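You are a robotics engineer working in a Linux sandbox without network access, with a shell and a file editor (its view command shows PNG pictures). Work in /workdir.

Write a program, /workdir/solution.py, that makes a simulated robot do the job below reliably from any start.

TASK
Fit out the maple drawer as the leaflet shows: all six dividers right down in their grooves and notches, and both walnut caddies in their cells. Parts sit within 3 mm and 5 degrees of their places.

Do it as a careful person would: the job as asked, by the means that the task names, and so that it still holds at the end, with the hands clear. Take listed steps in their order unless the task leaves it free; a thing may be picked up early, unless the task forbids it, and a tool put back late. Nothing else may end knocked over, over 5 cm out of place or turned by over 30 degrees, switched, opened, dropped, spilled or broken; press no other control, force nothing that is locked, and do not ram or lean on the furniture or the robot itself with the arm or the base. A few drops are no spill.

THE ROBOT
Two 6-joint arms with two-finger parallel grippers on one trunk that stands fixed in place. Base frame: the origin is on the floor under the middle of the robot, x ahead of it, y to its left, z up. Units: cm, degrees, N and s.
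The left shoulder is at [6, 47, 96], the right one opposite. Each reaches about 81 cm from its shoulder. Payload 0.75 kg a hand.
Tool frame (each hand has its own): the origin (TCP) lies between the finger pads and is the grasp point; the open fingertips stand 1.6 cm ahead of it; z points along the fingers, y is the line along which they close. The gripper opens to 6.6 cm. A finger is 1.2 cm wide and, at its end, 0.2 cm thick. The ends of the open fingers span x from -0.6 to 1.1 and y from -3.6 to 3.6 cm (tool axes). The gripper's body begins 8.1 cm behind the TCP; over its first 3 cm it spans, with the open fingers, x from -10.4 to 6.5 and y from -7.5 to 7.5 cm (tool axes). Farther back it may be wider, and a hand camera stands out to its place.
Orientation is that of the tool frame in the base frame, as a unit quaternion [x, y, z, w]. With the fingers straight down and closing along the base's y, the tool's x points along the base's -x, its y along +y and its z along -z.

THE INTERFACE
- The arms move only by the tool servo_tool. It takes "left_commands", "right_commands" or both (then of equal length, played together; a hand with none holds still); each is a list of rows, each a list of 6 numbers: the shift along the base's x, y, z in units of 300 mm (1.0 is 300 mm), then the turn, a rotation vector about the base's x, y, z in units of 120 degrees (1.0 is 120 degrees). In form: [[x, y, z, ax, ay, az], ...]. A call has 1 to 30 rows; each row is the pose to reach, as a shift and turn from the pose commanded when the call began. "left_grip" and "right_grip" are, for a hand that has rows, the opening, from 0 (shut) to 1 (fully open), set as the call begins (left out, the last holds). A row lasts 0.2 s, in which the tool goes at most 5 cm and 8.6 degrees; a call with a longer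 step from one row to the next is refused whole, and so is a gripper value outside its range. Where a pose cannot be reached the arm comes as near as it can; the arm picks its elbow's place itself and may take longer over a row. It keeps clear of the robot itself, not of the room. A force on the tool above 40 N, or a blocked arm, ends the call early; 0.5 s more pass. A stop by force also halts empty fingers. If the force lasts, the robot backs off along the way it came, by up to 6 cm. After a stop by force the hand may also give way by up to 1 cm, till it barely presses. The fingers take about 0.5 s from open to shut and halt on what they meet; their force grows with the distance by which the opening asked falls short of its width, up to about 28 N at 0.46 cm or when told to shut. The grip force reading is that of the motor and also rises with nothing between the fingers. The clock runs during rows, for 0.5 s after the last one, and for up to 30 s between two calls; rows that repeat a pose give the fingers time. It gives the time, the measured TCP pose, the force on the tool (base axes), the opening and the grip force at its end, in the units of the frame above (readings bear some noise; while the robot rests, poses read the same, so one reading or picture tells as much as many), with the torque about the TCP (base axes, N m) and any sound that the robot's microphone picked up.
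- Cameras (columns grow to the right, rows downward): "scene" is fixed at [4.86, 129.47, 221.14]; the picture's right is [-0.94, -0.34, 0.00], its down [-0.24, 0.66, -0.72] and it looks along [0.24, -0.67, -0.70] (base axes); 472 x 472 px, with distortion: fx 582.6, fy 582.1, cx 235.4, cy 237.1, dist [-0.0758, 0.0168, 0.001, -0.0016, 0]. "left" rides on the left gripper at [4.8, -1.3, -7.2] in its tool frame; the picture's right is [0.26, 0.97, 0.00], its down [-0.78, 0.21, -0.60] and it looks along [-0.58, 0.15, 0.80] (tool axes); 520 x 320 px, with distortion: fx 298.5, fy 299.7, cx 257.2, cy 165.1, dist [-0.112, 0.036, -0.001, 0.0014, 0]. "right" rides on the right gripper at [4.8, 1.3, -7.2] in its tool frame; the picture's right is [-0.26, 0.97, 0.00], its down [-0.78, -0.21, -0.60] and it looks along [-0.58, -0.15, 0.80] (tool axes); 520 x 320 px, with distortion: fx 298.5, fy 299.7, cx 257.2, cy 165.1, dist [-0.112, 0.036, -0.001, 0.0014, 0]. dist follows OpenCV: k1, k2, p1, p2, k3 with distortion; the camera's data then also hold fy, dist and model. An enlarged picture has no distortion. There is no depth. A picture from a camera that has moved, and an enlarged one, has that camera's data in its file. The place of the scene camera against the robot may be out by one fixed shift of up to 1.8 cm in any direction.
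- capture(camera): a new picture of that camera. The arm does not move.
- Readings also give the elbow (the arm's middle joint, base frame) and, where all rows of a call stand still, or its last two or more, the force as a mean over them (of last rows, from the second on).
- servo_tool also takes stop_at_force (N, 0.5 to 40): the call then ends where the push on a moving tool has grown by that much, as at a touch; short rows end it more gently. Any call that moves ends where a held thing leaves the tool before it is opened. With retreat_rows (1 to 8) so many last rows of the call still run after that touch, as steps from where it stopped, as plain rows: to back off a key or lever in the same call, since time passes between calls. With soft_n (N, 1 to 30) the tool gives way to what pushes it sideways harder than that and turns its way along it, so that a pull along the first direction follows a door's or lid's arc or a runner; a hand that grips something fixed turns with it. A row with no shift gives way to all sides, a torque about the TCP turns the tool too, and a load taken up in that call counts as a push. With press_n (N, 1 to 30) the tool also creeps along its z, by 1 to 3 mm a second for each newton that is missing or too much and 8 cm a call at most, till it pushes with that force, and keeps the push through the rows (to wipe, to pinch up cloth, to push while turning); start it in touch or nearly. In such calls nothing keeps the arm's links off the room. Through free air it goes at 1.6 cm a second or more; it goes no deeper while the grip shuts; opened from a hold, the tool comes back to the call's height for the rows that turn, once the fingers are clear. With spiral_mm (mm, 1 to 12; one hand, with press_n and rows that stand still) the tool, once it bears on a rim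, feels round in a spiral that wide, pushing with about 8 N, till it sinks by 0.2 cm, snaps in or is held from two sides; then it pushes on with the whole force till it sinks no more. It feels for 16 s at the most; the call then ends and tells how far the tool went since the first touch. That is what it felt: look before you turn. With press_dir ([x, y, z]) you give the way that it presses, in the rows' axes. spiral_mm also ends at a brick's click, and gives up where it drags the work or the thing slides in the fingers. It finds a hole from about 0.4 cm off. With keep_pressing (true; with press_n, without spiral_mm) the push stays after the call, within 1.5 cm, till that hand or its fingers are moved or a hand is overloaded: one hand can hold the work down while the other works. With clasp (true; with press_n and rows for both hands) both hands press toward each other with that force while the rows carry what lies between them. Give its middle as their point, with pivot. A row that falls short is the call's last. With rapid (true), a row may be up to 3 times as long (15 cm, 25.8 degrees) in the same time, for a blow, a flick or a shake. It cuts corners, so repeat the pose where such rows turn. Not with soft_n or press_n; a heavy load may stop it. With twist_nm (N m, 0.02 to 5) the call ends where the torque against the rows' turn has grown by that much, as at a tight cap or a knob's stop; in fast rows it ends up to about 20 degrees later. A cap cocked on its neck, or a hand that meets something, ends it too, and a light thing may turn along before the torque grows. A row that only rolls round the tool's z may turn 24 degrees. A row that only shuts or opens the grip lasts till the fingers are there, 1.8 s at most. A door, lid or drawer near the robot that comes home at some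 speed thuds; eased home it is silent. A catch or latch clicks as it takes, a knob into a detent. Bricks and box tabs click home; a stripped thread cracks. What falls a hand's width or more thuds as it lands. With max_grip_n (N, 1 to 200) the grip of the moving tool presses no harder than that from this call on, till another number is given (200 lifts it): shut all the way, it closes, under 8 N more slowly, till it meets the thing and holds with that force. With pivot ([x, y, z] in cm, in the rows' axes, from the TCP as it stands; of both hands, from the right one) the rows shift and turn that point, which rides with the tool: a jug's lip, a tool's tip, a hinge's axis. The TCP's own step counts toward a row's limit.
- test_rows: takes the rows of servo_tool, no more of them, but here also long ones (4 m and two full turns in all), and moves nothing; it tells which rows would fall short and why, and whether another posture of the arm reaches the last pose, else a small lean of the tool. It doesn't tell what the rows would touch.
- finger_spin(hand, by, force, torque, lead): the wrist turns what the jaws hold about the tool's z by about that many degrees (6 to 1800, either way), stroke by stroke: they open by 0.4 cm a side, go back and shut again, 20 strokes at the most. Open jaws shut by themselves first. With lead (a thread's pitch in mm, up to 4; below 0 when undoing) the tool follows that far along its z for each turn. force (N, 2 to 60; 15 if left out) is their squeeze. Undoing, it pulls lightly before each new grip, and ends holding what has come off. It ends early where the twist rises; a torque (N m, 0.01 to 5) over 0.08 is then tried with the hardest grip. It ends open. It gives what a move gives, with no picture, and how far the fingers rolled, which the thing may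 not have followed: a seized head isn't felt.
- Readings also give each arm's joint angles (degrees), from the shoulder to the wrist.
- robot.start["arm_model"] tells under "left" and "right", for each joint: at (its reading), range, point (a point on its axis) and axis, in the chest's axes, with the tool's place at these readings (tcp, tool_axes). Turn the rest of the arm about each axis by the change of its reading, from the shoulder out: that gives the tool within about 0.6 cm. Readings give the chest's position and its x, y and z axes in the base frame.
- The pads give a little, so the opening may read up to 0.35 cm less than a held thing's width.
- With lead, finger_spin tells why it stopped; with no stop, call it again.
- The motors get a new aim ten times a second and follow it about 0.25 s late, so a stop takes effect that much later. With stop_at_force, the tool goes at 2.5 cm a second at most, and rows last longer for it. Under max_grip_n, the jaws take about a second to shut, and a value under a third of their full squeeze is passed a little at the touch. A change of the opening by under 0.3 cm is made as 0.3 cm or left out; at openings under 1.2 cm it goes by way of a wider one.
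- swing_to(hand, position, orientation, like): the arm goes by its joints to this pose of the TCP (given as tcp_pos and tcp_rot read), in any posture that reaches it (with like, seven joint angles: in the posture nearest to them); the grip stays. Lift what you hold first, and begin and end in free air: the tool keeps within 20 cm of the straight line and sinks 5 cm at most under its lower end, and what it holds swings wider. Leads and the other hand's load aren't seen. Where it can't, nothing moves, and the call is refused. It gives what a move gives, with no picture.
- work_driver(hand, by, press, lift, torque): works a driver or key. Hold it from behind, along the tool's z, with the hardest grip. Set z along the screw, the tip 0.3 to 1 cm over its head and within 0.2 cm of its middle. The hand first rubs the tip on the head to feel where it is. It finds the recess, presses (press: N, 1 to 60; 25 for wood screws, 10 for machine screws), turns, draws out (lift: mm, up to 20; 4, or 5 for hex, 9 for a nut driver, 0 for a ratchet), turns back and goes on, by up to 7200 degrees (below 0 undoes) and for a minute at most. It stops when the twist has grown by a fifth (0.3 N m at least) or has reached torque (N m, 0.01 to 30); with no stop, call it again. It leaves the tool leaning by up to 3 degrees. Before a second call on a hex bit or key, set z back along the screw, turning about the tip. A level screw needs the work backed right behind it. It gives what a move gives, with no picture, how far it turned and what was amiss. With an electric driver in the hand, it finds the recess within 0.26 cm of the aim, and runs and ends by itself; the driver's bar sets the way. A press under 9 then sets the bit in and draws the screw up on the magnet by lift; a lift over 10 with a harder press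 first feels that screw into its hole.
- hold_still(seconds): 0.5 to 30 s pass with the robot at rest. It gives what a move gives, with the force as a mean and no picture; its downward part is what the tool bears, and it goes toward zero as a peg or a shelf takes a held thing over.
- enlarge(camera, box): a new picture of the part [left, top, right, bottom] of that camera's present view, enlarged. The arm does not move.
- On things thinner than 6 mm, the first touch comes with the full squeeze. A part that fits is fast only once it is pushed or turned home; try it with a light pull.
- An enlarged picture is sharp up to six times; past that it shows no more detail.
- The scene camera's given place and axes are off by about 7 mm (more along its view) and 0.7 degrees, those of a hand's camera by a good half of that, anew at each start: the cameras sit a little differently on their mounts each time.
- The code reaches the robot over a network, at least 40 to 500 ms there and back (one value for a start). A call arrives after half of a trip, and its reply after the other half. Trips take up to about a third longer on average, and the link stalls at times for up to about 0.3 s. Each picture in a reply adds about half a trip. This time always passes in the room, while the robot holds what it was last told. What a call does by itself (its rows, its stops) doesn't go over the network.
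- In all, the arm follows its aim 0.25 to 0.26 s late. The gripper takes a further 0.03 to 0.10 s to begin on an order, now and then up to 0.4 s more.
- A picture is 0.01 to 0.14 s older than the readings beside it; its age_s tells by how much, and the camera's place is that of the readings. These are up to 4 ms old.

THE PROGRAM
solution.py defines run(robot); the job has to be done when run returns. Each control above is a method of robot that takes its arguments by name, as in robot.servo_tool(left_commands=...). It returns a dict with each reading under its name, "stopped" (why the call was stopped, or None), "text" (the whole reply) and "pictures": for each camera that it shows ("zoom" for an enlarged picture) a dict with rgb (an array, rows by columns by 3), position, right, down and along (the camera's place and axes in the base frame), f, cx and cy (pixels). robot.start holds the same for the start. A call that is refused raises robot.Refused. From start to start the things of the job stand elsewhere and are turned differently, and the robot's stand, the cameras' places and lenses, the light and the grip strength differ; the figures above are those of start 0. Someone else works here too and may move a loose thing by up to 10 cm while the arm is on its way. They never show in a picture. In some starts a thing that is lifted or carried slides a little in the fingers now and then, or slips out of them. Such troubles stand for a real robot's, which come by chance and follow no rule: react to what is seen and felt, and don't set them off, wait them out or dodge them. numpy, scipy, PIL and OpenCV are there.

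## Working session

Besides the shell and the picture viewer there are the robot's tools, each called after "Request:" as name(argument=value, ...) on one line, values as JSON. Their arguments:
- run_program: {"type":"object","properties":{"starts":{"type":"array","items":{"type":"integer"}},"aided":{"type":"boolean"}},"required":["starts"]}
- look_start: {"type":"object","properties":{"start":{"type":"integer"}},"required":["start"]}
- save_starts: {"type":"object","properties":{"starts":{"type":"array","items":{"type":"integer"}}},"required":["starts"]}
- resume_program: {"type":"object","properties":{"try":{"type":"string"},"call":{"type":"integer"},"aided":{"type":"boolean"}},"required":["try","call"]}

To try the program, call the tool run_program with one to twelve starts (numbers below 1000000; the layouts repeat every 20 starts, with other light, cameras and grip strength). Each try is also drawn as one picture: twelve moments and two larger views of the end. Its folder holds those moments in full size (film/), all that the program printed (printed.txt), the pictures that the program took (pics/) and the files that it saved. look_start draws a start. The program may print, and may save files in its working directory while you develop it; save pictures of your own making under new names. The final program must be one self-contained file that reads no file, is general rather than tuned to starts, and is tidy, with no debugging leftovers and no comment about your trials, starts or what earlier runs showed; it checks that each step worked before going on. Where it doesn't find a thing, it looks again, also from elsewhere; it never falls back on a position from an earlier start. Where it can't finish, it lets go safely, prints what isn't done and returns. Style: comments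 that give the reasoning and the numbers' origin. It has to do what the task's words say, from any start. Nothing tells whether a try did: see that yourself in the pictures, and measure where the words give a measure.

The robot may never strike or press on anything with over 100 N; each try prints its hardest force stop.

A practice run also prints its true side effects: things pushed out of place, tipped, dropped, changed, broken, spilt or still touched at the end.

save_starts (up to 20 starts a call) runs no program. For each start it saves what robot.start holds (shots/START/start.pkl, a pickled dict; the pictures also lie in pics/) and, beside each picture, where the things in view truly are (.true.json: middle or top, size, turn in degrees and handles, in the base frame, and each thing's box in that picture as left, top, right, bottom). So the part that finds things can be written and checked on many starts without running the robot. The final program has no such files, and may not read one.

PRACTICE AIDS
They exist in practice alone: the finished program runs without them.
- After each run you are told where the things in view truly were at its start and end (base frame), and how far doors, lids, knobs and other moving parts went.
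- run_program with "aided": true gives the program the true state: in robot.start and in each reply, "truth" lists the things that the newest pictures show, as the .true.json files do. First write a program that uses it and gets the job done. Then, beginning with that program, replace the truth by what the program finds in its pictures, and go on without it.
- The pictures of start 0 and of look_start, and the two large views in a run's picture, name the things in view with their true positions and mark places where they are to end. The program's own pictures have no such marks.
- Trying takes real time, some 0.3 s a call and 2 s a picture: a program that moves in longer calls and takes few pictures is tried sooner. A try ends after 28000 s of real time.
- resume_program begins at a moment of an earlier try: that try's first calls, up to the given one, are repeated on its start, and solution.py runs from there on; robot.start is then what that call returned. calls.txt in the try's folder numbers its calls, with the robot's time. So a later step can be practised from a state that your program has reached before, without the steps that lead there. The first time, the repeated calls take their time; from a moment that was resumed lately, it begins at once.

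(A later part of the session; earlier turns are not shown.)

Request:
run_program(starts=[4,1], aided=true)

```text
start 4: the program ran to its end; ended at 1043 s after 490 calls; force stops 0; side effects: none; picture: runs/012_start4/film.png
truly, at the start (base frame, cm): four-notch divider middle [36.5, 21.0, 77.7], turned 0.0 degrees; long two-notch divider middle [36.5, 26.5, 77.7], turned 0.0 degrees; cross divider middle [36.5, -24.0, 77.7], turned 0.0 degrees; short divider middle [36.5, -35.0, 77.7], turned 0.0 degrees; walnut caddy middle [39.0, 34.2, 78.0], turned -43.0 degrees; cross divider middle [36.5, -29.5, 77.7], turned 0.0 degrees; short divider middle [36.5, -40.5, 77.7], turned 0.0 degrees; walnut caddy middle [50.7, 34.8, 78.0], turned 121.0 degrees; maple drawer middle [36.5, -1.5, 78.4], turned -90.0 degrees; drawer kit board middle [36.5, -1.5, 75.2], turned -90.0 degrees; drawer leaflet middle [71.3, -11.5, 87.3], turned -69.0 degrees
truly, at the end (base frame, cm): four-notch divider middle [32.5, -1.5, 78.3], turned -90.0 degrees; long two-notch divider middle [42.6, -1.5, 78.3], turned 90.0 degrees; cross divider middle [36.5, 3.6, 78.3], turned 0.0 degrees; short divider middle [29.0, 8.7, 78.3], turned 0.0 degrees; walnut caddy middle [45.7, 8.8, 78.6], turned -90.0 degrees; cross divider middle [36.5, -6.6, 78.3], turned 0.0 degrees; short divider middle [29.0, -11.7, 78.3], turned 0.0 degrees; walnut caddy middle [45.9, -11.8, 78.6], turned -90.0 degrees; purple t-shirt middle [53.7, -60.8, 78.4], its own corners (two of the hem, then the upper outer ends) [[54.5, -70.2, 74.3], [51.9, -59.8, 74.2], [66.6, -68.9, 75.2], [47.8, -67.7, 74.1]], the middle of its top edge [56.9, -49.8, 74.5], 12% lying open; polishing cloth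 middle [54.9, 52.5, 76.6], its own corners [[60.7, 60.1, 74.4], [56.5, 50.5, 74.2], [45.4, 59.9, 74.4], [65.0, 47.7, 75.1]], 21% lying open
.74/14 two:0.72/62 cro:0.68/38 sho:0.85/8 cad:0.68/143 0.1s
  look 205 call 467 scene f2921 blur 0 dra:0.85/18 two:0.85/73 fou:0.85/34 cro:0.84/41 cro:0.86/9 sho:0.86/15 cad:0.59/91 cad!:0.00/2 0.1s
@   -5.5 -5.5 -0.7  0.0 | s -1.6 y  0.4  0.5 d -3.3 -3.5 -> s -2.2 y -0.0  0.2 d -2.6 -3.2 lean -1.0 [0.39 4.53] [45.6, 8.9, 84.7] -90.0 1 [81.9, 87.5]
  look 206 call 469 right f538 blur 1 dra:0.67/17 two:0.69/64 cro:0.74/39 sho!:0.65/4 cad:0.62/160 0.3s
  look 207 call 470 scene f2921 blur 0 dra:0.81/19 two:0.84/73 fou:0.85/36 cro:0.82/43 cro:0.85/9 sho:0.86/18 cad:0.58/88 0.1s
@    4.2  4.2 -0.7  0.0 | s  0.6 y -0.7 -0.7 d  5.0  5.2 -> s  0.5 y -0.4 -0.5 d  5.4  5.3 lean -0.8 [0.38 4.56] [45.9, 8.8, 83.9] -90.0 0 [81.1, 86.7]
@    4.2  4.2  1.9  0.0 | s  1.7 y  0.4  0.4 d  5.5  5.4 ->  lean -0.8 [0.38 4.56] 
  look 208 call 473 right f555 blur 1 dra:0.58/16 two:0.72/67 cro:0.74/43 sho!:0.82/1 cad:0.75/130 0.3s
  look 209 call 474 scene f2888 blur 0 dra:0.81/20 two:0.86/76 fou:0.86/37 cro:0.85/42 cro!:0.74/7 sho:0.87/21 cad:0.69/62 0.1s
@   17.0 17.0  1.5  0.0 | s -0.2 y -0.4 -0.3 d 18.7 18.4 -> s  0.2 y -0.5 -0.5 d 18.5 18.3 lean -0.8 [0.34 4.55] [45.8, 8.8, 82.6] -90.0 0 [79.8, 85.4]
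  look 210 call 476 right f589 blur 1 dra:0.62/16 two:0.76/70 cro:0.76/52 cad:0.77/123 0.3s
  look 211 call 477 scene f2888 blur 0 dra:0.80/29 two:0.84/76 fou:0.86/37 cro:0.84/48 cro!:0.74/7 sho:0.88/29 cad:0.76/63 0.1s
@   43.0 43.0  0.0  0.0 | s  0.1 y -1.0 -1.1 d 44.7 44.8 -> s  0.3 y -1.2 -1.2 d 44.4 44.9 lean -1.3 [0.36 4.53] [45.8, 8.8, 80.0] -90.0 0 [77.1, 82.8]
  look 212 call 479 right f603 blur 1 dra:0.57/16 two:0.72/71 cro:0.75/56 cad:0.62/134 0.1s
  look 213 call 480 scene f2888 blur 0 dra:0.86/26 two:0.81/75 fou:0.86/37 cro:0.86/47 cro!:0.87/6 sho:0.87/29 cad:0.65/37 cad!:0.00/1 0.1s
@   59.5 59.5  0.0  0.0 | s -0.8 y -0.0  0.1 d 57.7 57.7 -> s -0.5 y -0.1 -0.0 d 57.3 57.6 lean -1.6 [0.36 4.51] [45.7, 8.9, 78.7] -90.0 0 [75.8, 81.5]
  look 214 call 485 right f603 blur 1 dra:0.66/16 two:0.73/73 cro:0.77/56 cad:0.72/174 0.3s
  look 215 call 486 scene f2918 blur 0 dra:0.85/32 two:0.81/78 fou:0.85/41 cro:0.85/54 cro!:0.73/6 sho:0.87/31 cad:0.70/97 cad!:0.00/2 0.1s
  look 216 call 487 left f273 blur 1 dra:0.75/12 two:0.79/46 cro:0.81/15 cro!:0.87/7 cad:0.60/184 0.1s
   left at [-1.89 -0.18 -0.43 -0.    0.72  0.05]
[[-0.02 -0.1   0.1   0.    0.07  0.12]
 [-0.   -0.08  0.2  -0.02  0.3   0.  ]]
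[[-0.05  0.08 -0.14 -0.05  0.17 -0.08]
 [ 0.02 -0.07  0.12 -0.06  0.08 -0.05]]

start 1: the program ran to its end; ended at 1021 s after 572 calls; force stops 0; side effects: none; picture: runs/012_start1/film.png
truly, at the start (base frame, cm): four-notch divider middle [41.5, 21.0, 77.7], turned 0.0 degrees; long two-notch divider middle [41.5, 26.5, 77.7], turned 0.0 degrees; cross divider middle [41.5, -24.0, 77.7], turned 0.0 degrees; short divider middle [41.5, -35.0, 77.7], turned 0.0 degrees; walnut caddy middle [33.3, 36.6, 78.0], turned 150.0 degrees; cross divider middle [41.5, -29.5, 77.7], turned 0.0 degrees; short divider middle [41.5, -40.5, 77.7], turned 0.0 degrees; walnut caddy middle [57.2, 36.0, 78.0], turned -149.0 degrees; maple drawer middle [41.5, -1.5, 78.4], turned -90.0 degrees; drawer kit board middle [41.5, -1.5, 75.2], turned -90.0 degrees
truly, at the end (base frame, cm): four-notch divider middle [37.4, -1.5, 78.3], turned -90.0 degrees; long two-notch divider middle [47.6, -1.5, 78.3], turned 90.0 degrees; cross divider middle [41.5, 3.6, 78.3], turned 0.0 degrees; short divider middle [33.9, 8.7, 78.3], turned 0.0 degrees; walnut caddy middle [50.7, 8.9, 78.6], turned 90.0 degrees; cross divider middle [41.5, -6.6, 78.3], turned 0.0 degrees; short divider middle [34.0, -11.7, 78.3], turned 0.0 degrees; walnut caddy middle [50.7, -11.7, 78.6], turned 90.0 degrees; polishing cloth middle [59.9, 52.5, 76.6], its own corners [[65.7, 60.1, 74.4], [61.5, 50.5, 74.2], [50.4, 59.9, 74.4], [70.0, 47.7, 75.1]], 21% lying open; purple t-shirt middle [58.7, -60.8, 78.4], its own corners (two of the hem, then the upper outer ends) [[59.5, -70.2, 74.3], [56.9, -59.8, 74.2], [71.6, -68.9, 75.2], [52.8, -67.7, 74.1]], the middle of its top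 edge [61.9, -49.8, 74.5], 12% lying open
 blur 0 dra:0.58/34 two:0.64/57 fou:0.72/37 cro:0.80/85 cro:0.85/8 sho:0.60/19 cad!:0.43/73 0.2s
@   -5.5 -5.5 -0.7  0.0 | s -2.8 y  1.8  1.7 d -2.9 -3.3 -> s -2.6 y  2.0  1.9 d -2.5 -3.0 lean 9.8 [-0.36  4.83] [50.6, 8.9, 84.8] 90.0 0 [82.0, 87.6]
  look 259 call 550 right f634 blur 1 dra:0.85/53 two:0.63/15 fou!:0.59/5 cro:0.80/23 cad:0.72/178 0.3s
  look 260 call 551 scene f2913 blur 0 dra:0.54/34 two:0.71/58 fou:0.72/40 cro:0.81/83 cro:0.85/13 sho:0.77/18 cad!:0.40/72 0.2s
@    4.2  4.2 -0.7  0.0 | s -1.0 y  1.3  1.4 d  7.0  6.8 -> s -0.6 y  1.1  1.2 d  6.8  6.8 lean 9.6 [-0.38  4.82] [50.8, 8.8, 83.8] 90.0 0 [81.0, 86.6]
@    4.2  4.2  1.9  0.0 | s  0.5 y  0.7  0.7 d  3.4  3.2 ->  lean 9.6 [-0.38  4.82] 
@    4.2  4.2  2.6 -0.7 | s  1.6 y -0.2 -0.9 d  3.6  3.2 ->  lean 9.6 [-0.38  4.82] 
  look 261 call 555 right f678 blur 1 dra:0.81/57 two:0.73/14 fou!:0.58/3 cro:0.80/38 cad:0.82/155 0.3s
  look 262 call 556 scene f2916 blur 0 dra:0.54/36 two:0.63/59 fou:0.75/44 cro:0.83/82 cro:0.85/21 sho:0.70/18 cad!:0.41/47 0.2s
@   17.0 17.0  2.2  0.0 | s  1.2 y  1.4  1.3 d 17.7 17.6 -> s  0.9 y  1.4  1.4 d 17.4 17.4 lean 9.5 [-0.34  4.8 ] [51.0, 8.9, 82.7] 90.0 0 [79.9, 85.6]
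  look 263 call 558 right f781 blur 1 dra:0.75/53 two:0.78/15 fou!:0.87/3 cro:0.78/44 cad:0.79/156 0.3s
  look 264 call 559 scene f2916 blur 0 dra:0.57/33 two:0.67/59 fou:0.70/46 cro:0.81/82 cro:0.85/35 sho:0.67/18 cad:0.66/52 cad:0.53/11 0.1s
@   43.0 43.0  0.0  0.0 | s -0.0 y  1.3  1.3 d 42.9 42.7 -> s  0.6 y  0.6  0.5 d 42.5 42.5 lean 9.3 [-0.38  4.78] [50.9, 8.8, 80.2] 90.0 0 [77.4, 83.0]
  look 265 call 561 right f834 blur 1 dra:0.77/36 two:0.77/30 cro:0.79/47 cad:0.75/95 0.3s
  look 266 call 562 scene f2913 blur 0 dra:0.60/29 two:0.66/49 fou:0.74/44 cro:0.82/84 cro:0.85/37 sho:0.70/20 cad!:0.43/35 cad!:0.39/18 0.3s
@   59.5 59.5  0.0  0.0 | s -1.6 y  0.2 -0.1 d 58.3 58.1 -> s -1.5 y  0.2 -0.0 d 58.3 58.6 lean 8.9 [-0.35  4.81] [50.7, 8.9, 78.6] 90.0 0 [75.8, 81.5]
  look 267 call 567 right f842 blur 1 dra:0.78/54 two:0.77/48 cro:0.83/46 cad:0.70/171 0.3s
  look 268 call 568 scene f2913 blur 0 dra:0.66/36 two:0.66/53 fou:0.74/44 cro:0.82/84 cro:0.85/37 sho:0.64/20 cad:0.52/74 cad!:0.43/17 0.3s
  look 269 call 569 left f273 blur 1 dra!:0.76/3 two:0.69/9 cro:0.83/12 cad:0.58/165 0.1s
   left at [-1.24  0.67 -0.55  0.31 -0.35  0.08]
[[-0.02  0.19 -0.22 -0.03  0.22  0.12]
 [ 0.03 -0.06  0.15  0.09  0.13  0.07]]
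[[ 0.03  0.01 -0.07  0.01  0.18  0.06]
 [-0.   -0.09  0.2   0.01  0.27 -0.07]]
```

```bash
cd /workdir; cp -r src /tmp/src_012; grep -v -E '^  look|checkpoint' runs/012_start1/printed.txt | cut -c1-165
```

```text
kit True [44.63 -1.6  75.17  0.   -0.   -0.01]
   colour 180.71750496935485 [34.   36.63 75.05  1.69  1.74 59.51]
   edges True [34.15 36.67 75.13 -0.41  0.45 60.2 ]
   colour 99.0125038139716 [ 58.59  36.08  74.97   0.77  -5.76 -56.15]
   edges True [ 58.06  36.1   75.1   -0.07   0.28 -58.92]
two-notch divider cost 1.4 left [1.86 0.   3.83] [6.1 0.  0.6] 52
   opening 0.53 [-0.33 -0.61  0.31 -0.27 -0.18 -0.05]
@   -5.5-16.5 -1.7  0.0 | s  1.9 y  0.7  1.0 d -3.8-13.1 -> s  2.1 y  0.6  1.3 d -4.8-13.2 lean -24.8 [1.82 3.75] [47.5, -1.2, 85.0] 90.0 2 [82.0, 87.9]
@    5.5 -5.5 -1.7  0.0 | s -0.8 y  0.9  1.4 d  5.4 -4.4 -> s -0.4 y  0.1  2.6 d  3.6 -2.6 lean -25.4 [1.82 3.73] [47.5, -1.5, 84.0] 89.0 2 [81.2, 86.9]
@    5.5 -5.5  0.9  0.0 | s  0.0 y  0.9  1.3 d  7.1 -4.4 ->  lean -25.4 [1.82 3.73] 
@    5.5 -5.5  1.1 -1.0 | s  0.7 y  1.2  0.7 d  7.3 -3.8 ->  lean -25.4 [1.82 3.73] 
@    6.0  7.0  1.1 -1.0 | s  0.5 y  0.1 -0.5 d  6.8  8.0 -> s -0.7 y -0.3 -0.7 d 11.5  3.2 lean -23.7 [1.82 3.77] [47.6, -1.5, 83.3] 90.0 2 [80.4, 86.3]
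@   17.0 17.0  0.7  0.0 | s  0.5 y  0.3  0.5 d 15.0 16.3 -> s  0.7 y  0.3  0.3 d 15.4 16.3 lean -23.7 [1.8 3.8] [47.6, -1.5, 82.5] 90.0 0 [80.0, 85.0]
@   43.0 43.0  0.0  0.0 | s  0.6 y -0.1  1.2 d 40.8 41.4 -> s  0.5 y  0.2  0.5 d 40.6 41.6 lean -23.7 [1.81 3.8 ] [47.6, -1.4, 80.0] 90.0 0 [77.5, 82.5]
@   59.5 59.5  0.0  0.0 | s -0.9 y -0.4 -0.3 d 58.6 57.4 -> s -0.5 y -0.3 -0.6 d 57.7 58.5 lean -24.1 [1.8  3.79] [47.6, -1.6, 78.3] 90.0 0 [75.8, 80.8]
   left at [ 0.63 -0.84  0.19  0.09 -0.18 -0.05]
four-notch divider cost 0.1 left [-0.35  0.    4.03] [-4.1  0.   0.6] 93
   opening 0.49 [ 0.57 -0.6   1.71 -0.18 -0.16 -0.08]
@   -5.5-16.5 -1.7  0.0 | s -0.3 y -0.0 -0.4 d -6.1-15.4 -> s -0.2 y -0.0 -0.6 d -6.3-15.4 lean 5.2 [-0.3   4.17] [37.4, -1.5, 85.2] -90.0 2 [82.2, 88.2]
@    5.5 -5.5 -1.7  0.0 | s -1.2 y  0.7 -0.5 d  6.6 -3.1 -> s -1.4 y  0.4 -0.5 d  6.5 -2.9 lean 5.2 [-0.32  4.17] [37.4, -1.6, 83.9] -90.0 2 [80.9, 86.9]
@    5.5 -5.5  0.9  0.0 | s  0.5 y  1.1  1.5 d  9.1 -1.0 ->  lean 5.2 [-0.32  4.17] 
@    5.5 -5.5  0.9 -1.0 | s -0.5 y -0.5 -1.4 d  4.9 -6.6 ->  lean 5.2 [-0.32  4.17] 
@    5.5 -5.5  1.6  0.0 | s  0.7 y  0.7  0.9 d  6.8 -5.4 ->  lean 5.2 [-0.32  4.17] 
@    5.5 -5.5  1.6 -0.9 | s  0.9 y  0.3 -0.1 d  6.2 -5.1 ->  lean 5.2 [-0.32  4.17] 
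@    6.0  7.0  1.6 -0.9 | s  1.3 y  0.4 -0.0 d  6.0  7.1 -> s  0.6 y  0.4  0.5 d  8.0  5.1 lean 4.5 [-0.33  4.18] [37.4, -1.4, 83.4] -90.0 1 [80.8, 86.1]
@   17.0 17.0  1.2  0.0 | s  0.8 y  0.7  0.4 d 17.2 17.2 -> s  0.8 y  0.4  0.4 d 17.1 16.9 lean 4.4 [-0.34  4.16] [37.4, -1.4, 82.4] -90.0 0 [79.9, 85.0]
@   43.0 43.0  0.0  0.0 | s  0.8 y  0.2  1.1 d 41.8 42.3 -> s  1.1 y  0.3  0.7 d 41.7 43.0 lean 4.6 [-0.32  4.19] [37.4, -1.4, 79.9] -90.0 0 [77.4, 82.4]
@   59.5 59.5  0.0  0.0 | s -0.5 y  0.1 -0.7 d 57.7 58.2 -> s -0.4 y -0.2 -0.4 d 57.1 58.8 lean 4.8 [-0.33  4.19] [37.4, -1.6, 78.3] -90.0 0 [75.8, 80.8]
   left at [ 0.03 -0.17 -0.21  0.31  0.4  -0.07]
cross divider cost 2.5 right [-0.37  0.    4.14] [0.  5.1 0.6] 137
   opening 0.49 [-0.11 -0.29  1.65 -0.17  0.23 -0.09]
@   -5.5-16.5 -1.7  0.0 | s  0.3 y -0.1  0.4 d -4.7-15.1 -> s  0.3 y -0.3  0.3 d -4.8-15.3 lean 19.6 [-0.43  4.23] [41.4, 3.6, 85.1] 0.0 3 [82.0, 88.1]
@    5.5 -5.5 -1.7  0.0 | s -0.8 y  0.2 -0.4 d  8.5 -2.9 -> s -0.6 y  0.2 -0.3 d  8.6 -3.2 lean 19.5 [-0.4   4.22] [41.4, 3.6, 83.8] 0.0 3 [80.7, 86.9]
@    5.5 -5.5  0.9  0.0 | s  0.7 y  0.0 -1.0 d  7.6 -3.8 ->  lean 19.5 [-0.4   4.22] 
@    5.5 -5.5  0.9  1.0 | s -0.1 y -1.6 -1.6 d  5.0 -7.0 ->  lean 19.5 [-0.4   4.22] 
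@    5.5 -5.5  1.2  2.0 | s -0.3 y -0.6  2.2 d  4.7 -7.2 ->  lean 19.5 [-0.4   4.22] 
@    5.5 -5.5  1.7  1.0 | s  0.6 y  0.7  1.6 d  7.1 -4.0 ->  lean 19.5 [-0.4   4.22] 
@    6.0  7.0  1.7 -0.0 | s  1.4 y -0.1  0.0 d  6.5  7.0 -> s  0.2 y -0.2 -0.1 d 10.9  3.2 lean 17.7 [-0.38  4.26] [41.4, 3.6, 83.4] 0.0 2 [80.5, 86.3]
@   17.0 17.0  1.3  0.0 | s  0.6 y -0.2  0.7 d 16.7 16.7 -> s  0.6 y  0.3  0.9 d 16.7 16.8 lean 17.7 [-0.38  4.26] [41.5, 3.6, 82.3] 0.0 0 [79.7, 84.8]
@   43.0 43.0  0.0  0.0 | s -0.1 y -0.0  0.3 d 41.4 41.7 -> s -0.3 y -0.5 -0.1 d 40.8 40.8 lean 17.6 [-0.39  4.19] [41.5, 3.6, 80.0] 0.0 0 [77.5, 82.5]
@   59.5 59.5  0.0  0.0 | s -0.9 y -0.7 -0.2 d 55.4 54.5 -> s -0.6 y -0.8 -0.2 d 55.8 55.8 lean 17.8 [-0.37  4.27] [41.6, 3.6, 78.5] 0.0 0 [76.0, 81.0]
   left at [ 0.46  0.18  0.24 -0.05  0.07  0.  ]
cross divider cost 0.0 right [0.4 0.  4. ] [ 0.  -5.1  0.6] 182
   opening 0.49 [ 0.14  0.31  1.39 -0.03  0.16  0.04]
@   -5.5-16.5 -1.7  0.0 | s -2.6 y  0.1  0.2 d -3.4-15.3 -> s -2.4 y -0.1  0.0 d -3.5-15.4 lean -0.1 [0.42 4.03] [41.4, -6.6, 85.0] 0.0 3 [81.9, 88.1]
@    5.5 -5.5 -1.7  0.0 | s -1.3 y  0.5 -0.6 d  5.0 -6.0 -> s -0.8 y  0.3 -0.1 d  4.6 -5.5 lean -0.4 [0.38 4.03] [41.6, -6.6, 84.1] 0.0 2 [81.1, 87.1]
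@    5.5 -5.5  0.9  0.0 | s  0.5 y  0.9  0.7 d  7.4 -4.3 ->  lean -0.4 [0.38 4.03] 
@    6.0  7.0  0.9  0.0 | s  1.3 y -0.2 -0.5 d  6.5  7.8 -> s  0.4 y -0.5 -0.3 d  6.8  7.2 lean -0.1 [0.45 4.01] [41.6, -6.6, 83.4] 0.0 0 [80.8, 85.9]
@   17.0 17.0  0.5  0.0 | s  0.2 y  0.4  0.2 d 15.9 16.6 -> s  0.4 y  0.3  0.4 d 16.2 16.8 lean -0.1 [0.44 4.04] [41.6, -6.6, 82.4] 0.0 0 [79.9, 84.9]
@   43.0 43.0  0.0  0.0 | s  0.1 y -0.4 -0.0 d 45.1 44.3 -> s  0.2 y -0.5 -0.3 d 44.2 44.1 lean -0.3 [0.44 3.99] [41.5, -6.6, 79.6] 0.0 0 [77.1, 82.1]
@   59.5 59.5  0.0  0.0 | s -0.2 y  0.1  0.1 d 57.3 57.1 -> s -0.4 y  0.1 -0.1 d 57.5 57.3 lean -0.3 [0.46 4.01] [41.5, -6.6, 78.3] 0.0 0 [75.8, 80.8]
   left at [-0.17 -0.05  0.56  0.07  0.04  0.14]
short divider cost 7.3 right [1.14 0.   3.93] [1.  0.  0.6] 221
   opening 0.49 [ 1.79  0.3   0.96  0.13 -0.12  0.26]
   stand 0.7 [-1.72 -0.97  8.55  0.22  0.28  0.14]
   stand -0.15 [-0.74 -0.72  1.81  0.05  0.02  0.19]
   left at [ 0.02  0.3  -0.07  0.59 -0.11 -0.1 ]
short divider cost 0.3 left [0.39 0.   4.1 ] [-7.6 10.2  0.6] 248
   opening 0.51 [ 0.32 -1.2  -1.25 -0.14 -0.08 -0.06]
@   -5.5 -5.5 -1.7  0.0 | s -2.3 y  1.1  1.0 d -7.2 -7.6 -> s -2.3 y  1.1  0.9 d -7.4 -7.5 lean 15.3 [0.48 4.01] [34.2, 8.6, 84.8] 0.0 1 [82.3, 87.4]
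@    5.0  5.0 -1.7  0.0 | s -3.2 y  1.0  0.8 d  3.6  3.2 -> s -3.3 y  1.3  1.0 d  4.0  3.4 lean 15.3 [0.47 4.04] [34.3, 8.6, 83.7] 0.0 1 [81.1, 86.3]
@    5.0  5.0  0.9  0.0 | s -3.4 y  1.1  0.7 d  3.9  2.9 ->  lean 15.3 [0.47 4.04] 
@    5.0  5.0  1.9 -0.7 | s  0.9 y  0.5 -0.6 d  3.9  3.8 ->  lean 15.3 [0.47 4.04] 
@   17.0 17.0  1.5  0.0 | s  1.2 y -0.0  0.2 d 16.8 16.7 -> s  0.6 y -0.5 -0.2 d 16.6 16.4 lean 15.2 [0.42 4.02] [33.8, 8.7, 82.5] 0.0 1 [79.9, 85.0]
@   43.0 43.0  0.0  0.0 | s -0.9 y  0.8  1.2 d 35.2 34.4 -> s -0.2 y  0.3  0.9 d 35.2 34.5 lean 15.3 [0.48 4.02] [33.9, 8.6, 80.6] -1.0 1 [78.0, 83.2]
@   -5.5 -5.5 -1.7  0.0 | s -1.7 y  0.8  0.4 d -7.1 -7.2 -> s -2.1 y  1.1  0.6 d -6.5 -7.8 lean 14.6 [0.49 4.02] [34.1, 8.6, 84.8] 0.0 1 [82.2, 87.4]
@    5.0  5.0 -1.7  0.0 | s -2.8 y  1.9  1.7 d  3.9  3.4 -> s -2.9 y  1.6  1.5 d  4.0  3.9 lean 14.8 [0.46 4.04] [34.2, 8.5, 83.7] 0.0 1 [81.2, 86.2]
@    5.0  5.0  0.9  0.0 | s  0.4 y -0.9 -0.7 d  5.4  5.2 ->  lean 14.8 [0.46 4.04] 
@   17.0 17.0  0.5  0.0 | s  0.1 y  0.2  0.3 d 15.6 15.2 -> s  0.1 y  0.1  0.3 d 15.4 15.1 lean 14.9 [0.47 4.03] [33.9, 8.7, 82.6] 0.0 1 [80.0, 85.1]
@   43.0 43.0  0.0  0.0 | s -0.8 y  0.4  1.1 d 35.5 34.9 -> s -0.4 y  0.3  0.9 d 35.4 34.6 lean 14.8 [0.51 4.01] [33.9, 8.6, 80.6] -1.0 1 [78.0, 83.2]
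@   -5.5 -5.5 -1.7  0.0 | s -2.5 y  0.6  0.6 d -6.1 -6.5 -> s -2.5 y  0.4  0.3 d -5.6 -6.7 lean 14.4 [0.54 4.02] [34.2, 8.6, 84.7] 0.0 1 [82.1, 87.3]
@    5.0  5.0 -1.7  0.0 | s -2.5 y -0.8 -0.4 d  4.6  4.5 -> s -3.0 y -0.8 -0.3 d  5.3  4.9 lean 14.2 [0.5  4.07] [34.2, 8.7, 83.6] 0.0 1 [81.1, 86.1]
@    5.0  5.0  0.9  0.0 | s -2.8 y -1.9 -2.1 d  5.3  4.9 ->  lean 14.2 [0.5  4.07] 
@    5.0  5.0  1.9  1.0 | s -1.5 y -0.4 -0.2 d  5.2  5.0 ->  lean 14.2 [0.5  4.07] 
@    5.0  5.0  2.9  1.2 | s  1.1 y -0.7 -0.1 d  5.0  5.2 ->  lean 14.2 [0.5  4.07] 
@   17.0 17.0  2.5  0.0 | s  0.7 y -0.0 -0.3 d 17.9 17.6 -> s  0.8 y -0.4 -0.4 d 17.6 17.7 lean 14.3 [0.5  4.06] [33.8, 8.7, 82.3] 0.0 0 [79.8, 84.9]
@   43.0 43.0  0.0  0.0 | s -0.8 y  0.3  0.5 d 35.8 35.3 -> s -0.6 y  0.1  0.4 d 35.3 34.8 lean 14.4 [0.52 4.02] [34.0, 8.6, 80.6] 0.0 1 [78.0, 83.1]
@   -5.5 -5.5 -1.7  0.0 | s -2.0 y  1.4  1.4 d -4.7 -4.8 -> s -2.2 y  1.5  1.4 d -4.2 -5.0 lean 14.0 [0.53 4.02] [34.1, 8.5, 84.6] 0.0 1 [82.0, 87.1]
@    5.0  5.0 -1.7  0.0 | s -1.5 y -1.2 -0.8 d  5.5  5.6 -> s -1.8 y -0.9 -0.6 d  5.0  5.5 lean 14.2 [0.49 3.99] [34.1, 8.8, 83.6] 0.0 0 [81.0, 86.1]
@    5.0  5.0  0.9  0.0 | s -1.7 y  0.0 -0.4 d  5.8  5.6 ->  lean 14.2 [0.49 3.99] 
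@    5.0  5.0  1.9  0.4 | s  0.6 y -0.4 -0.2 d  5.7  5.4 ->  lean 14.2 [0.49 3.99] 
@   17.0 17.0  1.5  0.0 | s -0.1 y -0.1 -0.1 d 17.0 16.8 -> s  0.2 y -0.3 -0.2 d 17.1 17.2 lean 14.3 [0.51 4.02] [33.9, 8.7, 82.4] 0.0 0 [79.8, 84.9]
@   43.0 43.0  0.0  0.0 | s -0.7 y  0.3  0.7 d 35.8 35.1 -> s -0.6 y  0.0  0.6 d 35.5 34.7 lean 14.3 [0.52 3.98] [33.9, 8.6, 80.6] 0.0 1 [78.0, 83.1]
@   -5.5 -5.5 -1.7  0.0 | s -0.7 y  1.2  1.0 d -6.3 -6.4 -> s -1.1 y  1.5  1.2 d -5.8 -6.6 lean 13.8 [0.52 4.  ] [34.0, 8.6, 84.7] 0.0 1 [82.1, 87.2]
@    5.0  5.0 -1.7  0.0 | s -1.3 y -0.2  0.2 d  5.2  5.3 -> s -1.5 y  0.1  0.5 d  4.6  5.4 lean 14.2 [0.48 3.97] [34.1, 8.7, 83.6] 0.0 1 [81.1, 86.1]
@    5.0  5.0  0.9  0.0 | s -0.3 y  0.2  0.5 d  4.7  4.3 ->  lean 14.2 [0.48 3.97] 
@    5.0  5.0  1.4 -0.5 | s  0.6 y -1.1 -1.6 d  6.5  6.3 ->  lean 14.2 [0.48 3.97] 
@    5.0  5.0  1.4  0.5 | s  0.7 y  0.3  0.9 d  5.2  5.1 ->  lean 14.2 [0.48 3.97] 
@   17.0 17.0  1.0  0.0 | s  0.5 y -0.5  0.1 d 16.3 15.8 -> s  0.5 y -1.0 -0.6 d 17.4 16.3 lean 13.8 [0.51 4.05] [33.8, 8.8, 82.4] 0.0 1 [79.9, 85.0]
@   43.0 43.0  0.0  0.0 | s -0.7 y  0.1  0.7 d 35.6 34.9 -> s -0.5 y -0.1  0.7 d 35.1 34.8 lean 14.0 [0.51 4.02] [34.0, 8.6, 80.6] 0.0 1 [78.0, 83.1]
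@   -5.5 -5.5 -1.7  0.0 | s -3.0 y  1.9  1.9 d -4.9 -5.4 -> s -2.9 y  2.0  1.7 d -4.4 -5.8 lean 13.5 [0.56 4.02] [34.2, 8.5, 84.6] 1.0 1 [82.0, 87.2]
@    5.0  5.0 -1.7  0.0 | s -2.2 y  0.4  0.4 d  2.9  3.0 -> s -0.9 y  0.3  0.4 d -0.2  5.6 lean 16.8 [0.47 4.02] [34.2, 8.7, 83.8] 0.0 3 [81.0, 86.6]
@   -5.5 -5.5 -1.7  0.0 | s -1.2 y  1.0  1.3 d -6.1 -6.3 -> s -1.1 y  1.4  1.6 d -6.6 -6.5 lean 16.9 [0.47 3.99] [34.0, 8.5, 84.7] 0.0 1 [82.2, 87.2]
@    5.0  5.0 -1.7  0.0 | s -2.5 y -0.5 -0.7 d  4.2  4.3 -> s -2.4 y -0.2 -0.5 d  4.1  4.8 lean 17.3 [0.46 4.01] [34.1, 8.7, 83.6] 0.0 1 [81.1, 86.1]
@    5.0  5.0  0.9  0.0 | s -1.0 y  0.4  0.7 d  5.2  4.9 ->  lean 17.3 [0.46 4.01] 
@    5.0  5.0  1.9 -0.7 | s  1.2 y -0.5 -1.3 d  4.5  4.6 ->  lean 17.3 [0.46 4.01] 
@    5.0  5.0  1.9  0.3 | s  1.1 y -0.3  0.4 d  5.3  5.0 ->  lean 17.3 [0.46 4.01] 
@   17.0 17.0  1.5  0.0 | s  0.8 y -0.3  0.3 d 15.5 15.2 -> s  0.7 y -0.8 -0.1 d 15.9 15.3 lean 17.1 [0.46 4.04] [33.8, 8.7, 82.5] 0.0 1 [80.0, 85.1]
@   43.0 43.0  0.0  0.0 | s  0.8 y -0.7 -0.4 d 43.8 43.6 -> s  0.8 y -0.9 -0.8 d 43.9 43.6 lean 17.1 [0.45 4.04] [33.8, 8.7, 79.7] 0.0 1 [77.2, 82.3]
@   59.5 59.5  0.0  0.0 | s  0.0 y -0.4 -0.4 d 58.1 57.9 -> s  0.0 y -0.5 -0.7 d 57.6 57.7 lean 17.3 [0.44 4.01] [33.9, 8.7, 78.3] 0.0 0 [75.8, 80.8]
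   left at [-0.16  0.04  0.47  0.47  0.4   0.45]
short divider cost 1.4 right [0.4 0.  4. ] [ -7.6 -10.2   0.6] 365
   opening 0.53 [ 1.55 -0.26  0.11 -0.16  0.2  -0.02]
@   -5.5 -5.5 -1.7  0.0 | s  0.3 y  2.9  2.5 d -4.5 -3.7 -> s -0.1 y  2.9  2.3 d -4.1 -3.5 lean -0.4 [0.58 3.94] [34.0, -11.9, 84.4] 0.0 1 [81.9, 87.0]
@    5.0  5.0 -1.7  0.0 | s -2.0 y  0.5  0.8 d  5.1  5.0 -> s -0.6 y  0.4  0.8 d  2.9  6.7 lean 1.8 [0.57 3.94] [34.1, -11.8, 83.6] 0.0 2 [80.9, 86.3]
@    5.0  5.0  0.9  0.0 | s -2.2 y -0.5  0.0 d  5.5  5.0 ->  lean 1.8 [0.57 3.94] 
@    5.0  5.0  1.9 -0.0 | s  1.0 y  0.5  0.9 d  5.2  5.1 ->  lean 1.8 [0.57 3.94] 
@    5.0  5.0  1.9 -0.9 | s  0.4 y -0.7 -1.9 d  4.7  4.5 ->  lean 1.8 [0.57 3.94] 
@    5.0  5.0  1.9  0.1 | s  1.1 y  0.8  0.8 d  4.7  4.4 ->  lean 1.8 [0.57 3.94] 
@   17.0 17.0  1.5  0.0 | s  1.0 y  0.3  0.4 d 17.5 17.5 -> s  0.8 y  0.2  0.3 d 17.7 17.5 lean 1.7 [0.55 3.95] [33.9, -11.7, 82.3] 0.0 0 [79.8, 84.8]
@   43.0 43.0  0.0  0.0 | s -0.7 y -1.1 -1.3 d 35.3 35.1 -> s -0.8 y -0.6 -1.1 d 35.5 34.4 lean 1.2 [0.58 3.92] [34.0, -11.6, 80.6] 1.0 1 [78.0, 83.1]
@   -5.5 -5.5 -1.7  0.0 | s -1.2 y -1.0 -1.1 d -5.4 -5.3 -> s -1.3 y -1.2 -1.2 d -4.8 -5.4 lean 0.8 [0.6  3.93] [34.1, -11.6, 84.6] 0.0 0 [82.0, 87.1]
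@    5.0  5.0 -1.7  0.0 | s -1.8 y  0.4  0.8 d  4.5  4.4 -> s -2.0 y  0.5  0.9 d  4.4  4.2 lean 0.7 [0.58 3.91] [34.1, -11.8, 83.6] 0.0 0 [81.1, 86.1]
@    5.0  5.0  0.9  0.0 | s -1.0 y -0.4 -0.0 d  4.7  4.6 ->  lean 0.7 [0.58 3.91] 
@    5.0  5.0  1.9  0.0 | s  0.6 y  0.6  1.2 d  4.7  4.8 ->  lean 0.7 [0.58 3.91] 
@    5.0  5.0  1.9 -1.0 | s  0.1 y  0.7 -0.0 d  4.6  4.3 ->  lean 0.7 [0.58 3.91] 
@   17.0 17.0  1.5  0.0 | s  0.7 y  0.5  0.7 d 17.0 16.9 -> s  0.9 y  0.5  0.7 d 16.8 17.0 lean 0.9 [0.59 3.91] [33.9, -11.8, 82.4] 0.0 0 [79.9, 84.9]
@   43.0 43.0  0.0  0.0 | s  0.1 y -0.2 -0.2 d 36.0 35.8 -> s -1.4 y -0.2 -0.2 d 38.3 33.1 lean -2.0 [0.65 3.86] [33.9, -11.7, 80.5] 0.0 3 [77.7, 83.2]
@   -5.5 -5.5 -1.7  0.0 | s -1.3 y  0.9  0.5 d -6.4 -6.3 -> s -1.3 y  1.0  0.6 d -6.1 -6.5 lean -2.2 [0.67 3.87] [34.1, -11.8, 84.7] 0.0 0 [82.2, 87.2]
@    5.0  5.0 -1.7  0.0 | s -2.1 y  0.6  1.3 d  5.7  5.8 -> s -2.1 y  0.4  1.1 d  5.6  5.7 lean -2.2 [0.67 3.86] [34.2, -11.8, 83.5] 0.0 0 [81.0, 86.0]
@    5.0  5.0  0.9  0.0 | s -0.6 y  0.2  0.3 d  5.5  5.1 ->  lean -2.2 [0.67 3.86] 
@    5.0  5.0  1.7 -0.3 | s  0.9 y -0.2 -0.1 d  4.5  4.3 ->  lean -2.2 [0.67 3.86] 
@   17.0 17.0  1.3  0.0 | s  0.8 y -0.6 -0.3 d 17.4 17.5 -> s  0.8 y -0.4 -0.3 d 17.3 17.8 lean -2.0 [0.65 3.87] [33.9, -11.7, 82.3] 0.0 0 [79.8, 84.8]
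@   43.0 43.0  0.0  0.0 | s -0.1 y -0.8 -0.8 d 35.8 35.5 -> s -1.0 y -0.5 -0.7 d 37.1 33.8 lean -3.6 [0.68 3.84] [33.9, -11.6, 80.5] 0.0 2 [77.8, 83.2]
@   -5.5 -5.5 -1.7  0.0 | s -3.2 y -0.2 -0.3 d -6.4 -6.6 -> s -3.0 y -0.2 -0.3 d -6.3 -6.9 lean -3.9 [0.71 3.83] [34.2, -11.7, 84.7] 0.0 0 [82.2, 87.2]
@    5.0  5.0 -1.7  0.0 | s -1.2 y  1.1  1.5 d  5.1  5.4 -> s -1.1 y  0.8  1.4 d  5.1  5.2 lean -3.9 [0.72 3.81] [34.1, -11.8, 83.5] -1.0 0 [81.0, 86.0]
@    5.0  5.0  0.9  0.0 | s -1.6 y -0.1  0.5 d  4.9  4.6 ->  lean -3.9 [0.72 3.81] 
@    5.0  5.0  1.9 -0.5 | s  0.6 y -0.1  0.1 d  4.6  4.7 ->  lean -3.9 [0.72 3.81] 
@   17.0 17.0  1.5  0.0 | s  0.8 y  0.2  0.4 d 18.0 17.9 -> s  0.9 y  0.1  0.3 d 18.0 18.6 lean -3.6 [0.7  3.85] [33.9, -11.7, 82.2] 0.0 0 [79.7, 84.7]
@   43.0 43.0  0.0  0.0 | s -0.2 y -0.7 -1.0 d 36.3 35.7 -> s -1.3 y -0.4 -0.8 d 38.2 33.3 lean -6.0 [0.76 3.79] [33.9, -11.6, 80.5] 0.0 3 [77.7, 83.2]
@   -5.5 -5.5 -1.7  0.0 | s -4.2 y -1.2 -1.2 d -5.1 -5.8 -> s -4.5 y -1.1 -1.2 d -4.6 -6.1 lean -6.4 [0.76 3.79] [34.4, -11.6, 84.6] 0.0 1 [82.0, 87.1]
@    5.0  5.0 -1.7  0.0 | s -0.7 y  0.8  1.2 d  6.1  6.7 -> s -0.5 y  0.6  1.1 d  6.0  6.6 lean -6.4 [0.78 3.78] [34.0, -11.8, 83.4] 0.0 0 [80.9, 85.9]
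@    5.0  5.0  0.9  0.0 | s  0.0 y -0.1  0.5 d  6.0  5.8 ->  lean -6.4 [0.78 3.78] 
@   17.0 17.0  0.5  0.0 | s  0.9 y -0.2  0.1 d 18.3 18.5 -> s  1.0 y -0.1  0.2 d 18.1 19.0 lean -6.0 [0.76 3.8 ] [33.9, -11.7, 82.2] 0.0 0 [79.7, 84.7]
@   43.0 43.0  0.0  0.0 | s  0.3 y  0.7  0.9 d 44.0 43.8 -> s -0.2 y  0.8  1.0 d 44.0 43.2 lean -6.4 [0.73 3.76] [33.9, -11.8, 79.7] 0.0 0 [77.1, 82.2]
@   59.5 59.5  0.0  0.0 | s -0.0 y  0.1  0.4 d 57.2 57.0 -> s  0.0 y -1.1 -0.6 d 60.6 59.1 lean -7.1 [0.78 4.02] [33.9, -11.7, 78.3] 0.0 0 [75.8, 80.8]
   left at [ 0.32 -1.17  0.23 -0.87  0.04  0.21]
caddy cost 6.4 left [0.4 0.  4.6] [-4.1  5.1  5.6] 461
   opening 0.7 [-0.25  0.19 -1.42 -0.01  0.14 -0.06]
   stand 0.7 [ 0.4  -0.35  6.8  -0.01 -0.04  0.15]
   stand -0.15 [-0.66  0.68 -2.25 -0.1   0.43  0.1 ]
   left at [ 0.9  -1.7  -0.36  0.    0.96  0.01]
caddy cost 0.3 right [-0.39  0.    4.7 ] [  9.35 -10.35   0.6 ] 492
   opening 0.7 [-0.18 -1.23 -2.2  -0.42  0.19 -0.14]
@   -5.5 -5.5 -0.7  0.0 | s -0.9 y  0.4  0.4 d -4.5 -4.5 -> s -0.9 y  0.1  0.2 d -4.1 -4.2 lean -13.7 [-0.13  4.61] [50.6, -11.6, 84.9] 90.0 1 [82.1, 87.8]
@    4.2  4.2 -0.7  0.0 | s -2.6 y -1.0 -0.8 d  7.4  6.8 -> s -2.3 y -1.3 -1.0 d  7.7  7.2 lean -13.6 [-0.1   4.65] [50.5, -11.7, 83.8] 90.0 1 [81.0, 86.7]
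@    4.2  4.2  1.9  0.0 | s  1.0 y -0.3 -0.3 d  3.3  3.3 ->  lean -13.6 [-0.1   4.65] 
@   17.0 17.0  1.5  0.0 | s  0.3 y -0.8 -0.7 d 18.3 18.0 -> s -0.1 y -1.3 -1.1 d 18.7 18.1 lean -14.0 [-0.11  4.67] [50.7, -11.7, 82.8] 90.0 1 [79.9, 85.7]
@   43.0 43.0  0.0  0.0 | s  0.2 y -2.5 -2.3 d 45.0 44.8 -> s -0.3 y -2.8 -2.6 d 46.2 45.4 lean -14.6 [-0.11  4.77] [50.7, -11.8, 80.1] 90.0 1 [77.2, 83.0]
@   59.5 59.5  0.0  0.0 | s -0.6 y -1.6 -1.5 d 59.5 59.2 -> s -0.3 y -2.0 -1.8 d 59.8 59.6 lean -14.5 [-0.08  4.79] [50.7, -11.7, 78.8] 90.0 1 [75.9, 81.6]
   left at [-1.64  0.43 -0.6  -0.47  0.52 -0.09]
caddy cost 0.4 left [-0.36  0.    4.67] [ 9.35 10.35  0.6 ] 531
   opening 0.7 [ 2.14 -1.35  1.65 -0.13 -0.41 -0.28]
@   -5.5 -5.5 -0.7  0.0 | s -2.8 y  1.8  1.7 d -2.9 -3.3 -> s -2.6 y  2.0  1.9 d -2.5 -3.0 lean 9.8 [-0.36  4.83] [50.6, 8.9, 84.8] 90.0 0 [82.0, 87.6]
@    4.2  4.2 -0.7  0.0 | s -1.0 y  1.3  1.4 d  7.0  6.8 -> s -0.6 y  1.1  1.2 d  6.8  6.8 lean 9.6 [-0.38  4.82] [50.8, 8.8, 83.8] 90.0 0 [81.0, 86.6]
@    4.2  4.2  1.9  0.0 | s  0.5 y  0.7  0.7 d  3.4  3.2 ->  lean 9.6 [-0.38  4.82] 
@    4.2  4.2  2.6 -0.7 | s  1.6 y -0.2 -0.9 d  3.6  3.2 ->  lean 9.6 [-0.38  4.82] 
@   17.0 17.0  2.2  0.0 | s  1.2 y  1.4  1.3 d 17.7 17.6 -> s  0.9 y  1.4  1.4 d 17.4 17.4 lean 9.5 [-0.34  4.8 ] [51.0, 8.9, 82.7] 90.0 0 [79.9, 85.6]
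@   43.0 43.0  0.0  0.0 | s -0.0 y  1.3  1.3 d 42.9 42.7 -> s  0.6 y  0.6  0.5 d 42.5 42.5 lean 9.3 [-0.38  4.78] [50.9, 8.8, 80.2] 90.0 0 [77.4, 83.0]
@   59.5 59.5  0.0  0.0 | s -1.6 y  0.2 -0.1 d 58.3 58.1 -> s -1.5 y  0.2 -0.0 d 58.3 58.6 lean 8.9 [-0.35  4.81] [50.7, 8.9, 78.6] 90.0 0 [75.8, 81.5]
   left at [-1.24  0.67 -0.55  0.31 -0.35  0.08]
[[-0.02  0.19 -0.22 -0.03  0.22  0.12]
 [ 0.03 -0.06  0.15  0.09  0.13  0.07]]
[[ 0.03  0.01 -0.07  0.01  0.18  0.06]
 [-0.   -0.09  0.2   0.01  0.27 -0.07]]
```

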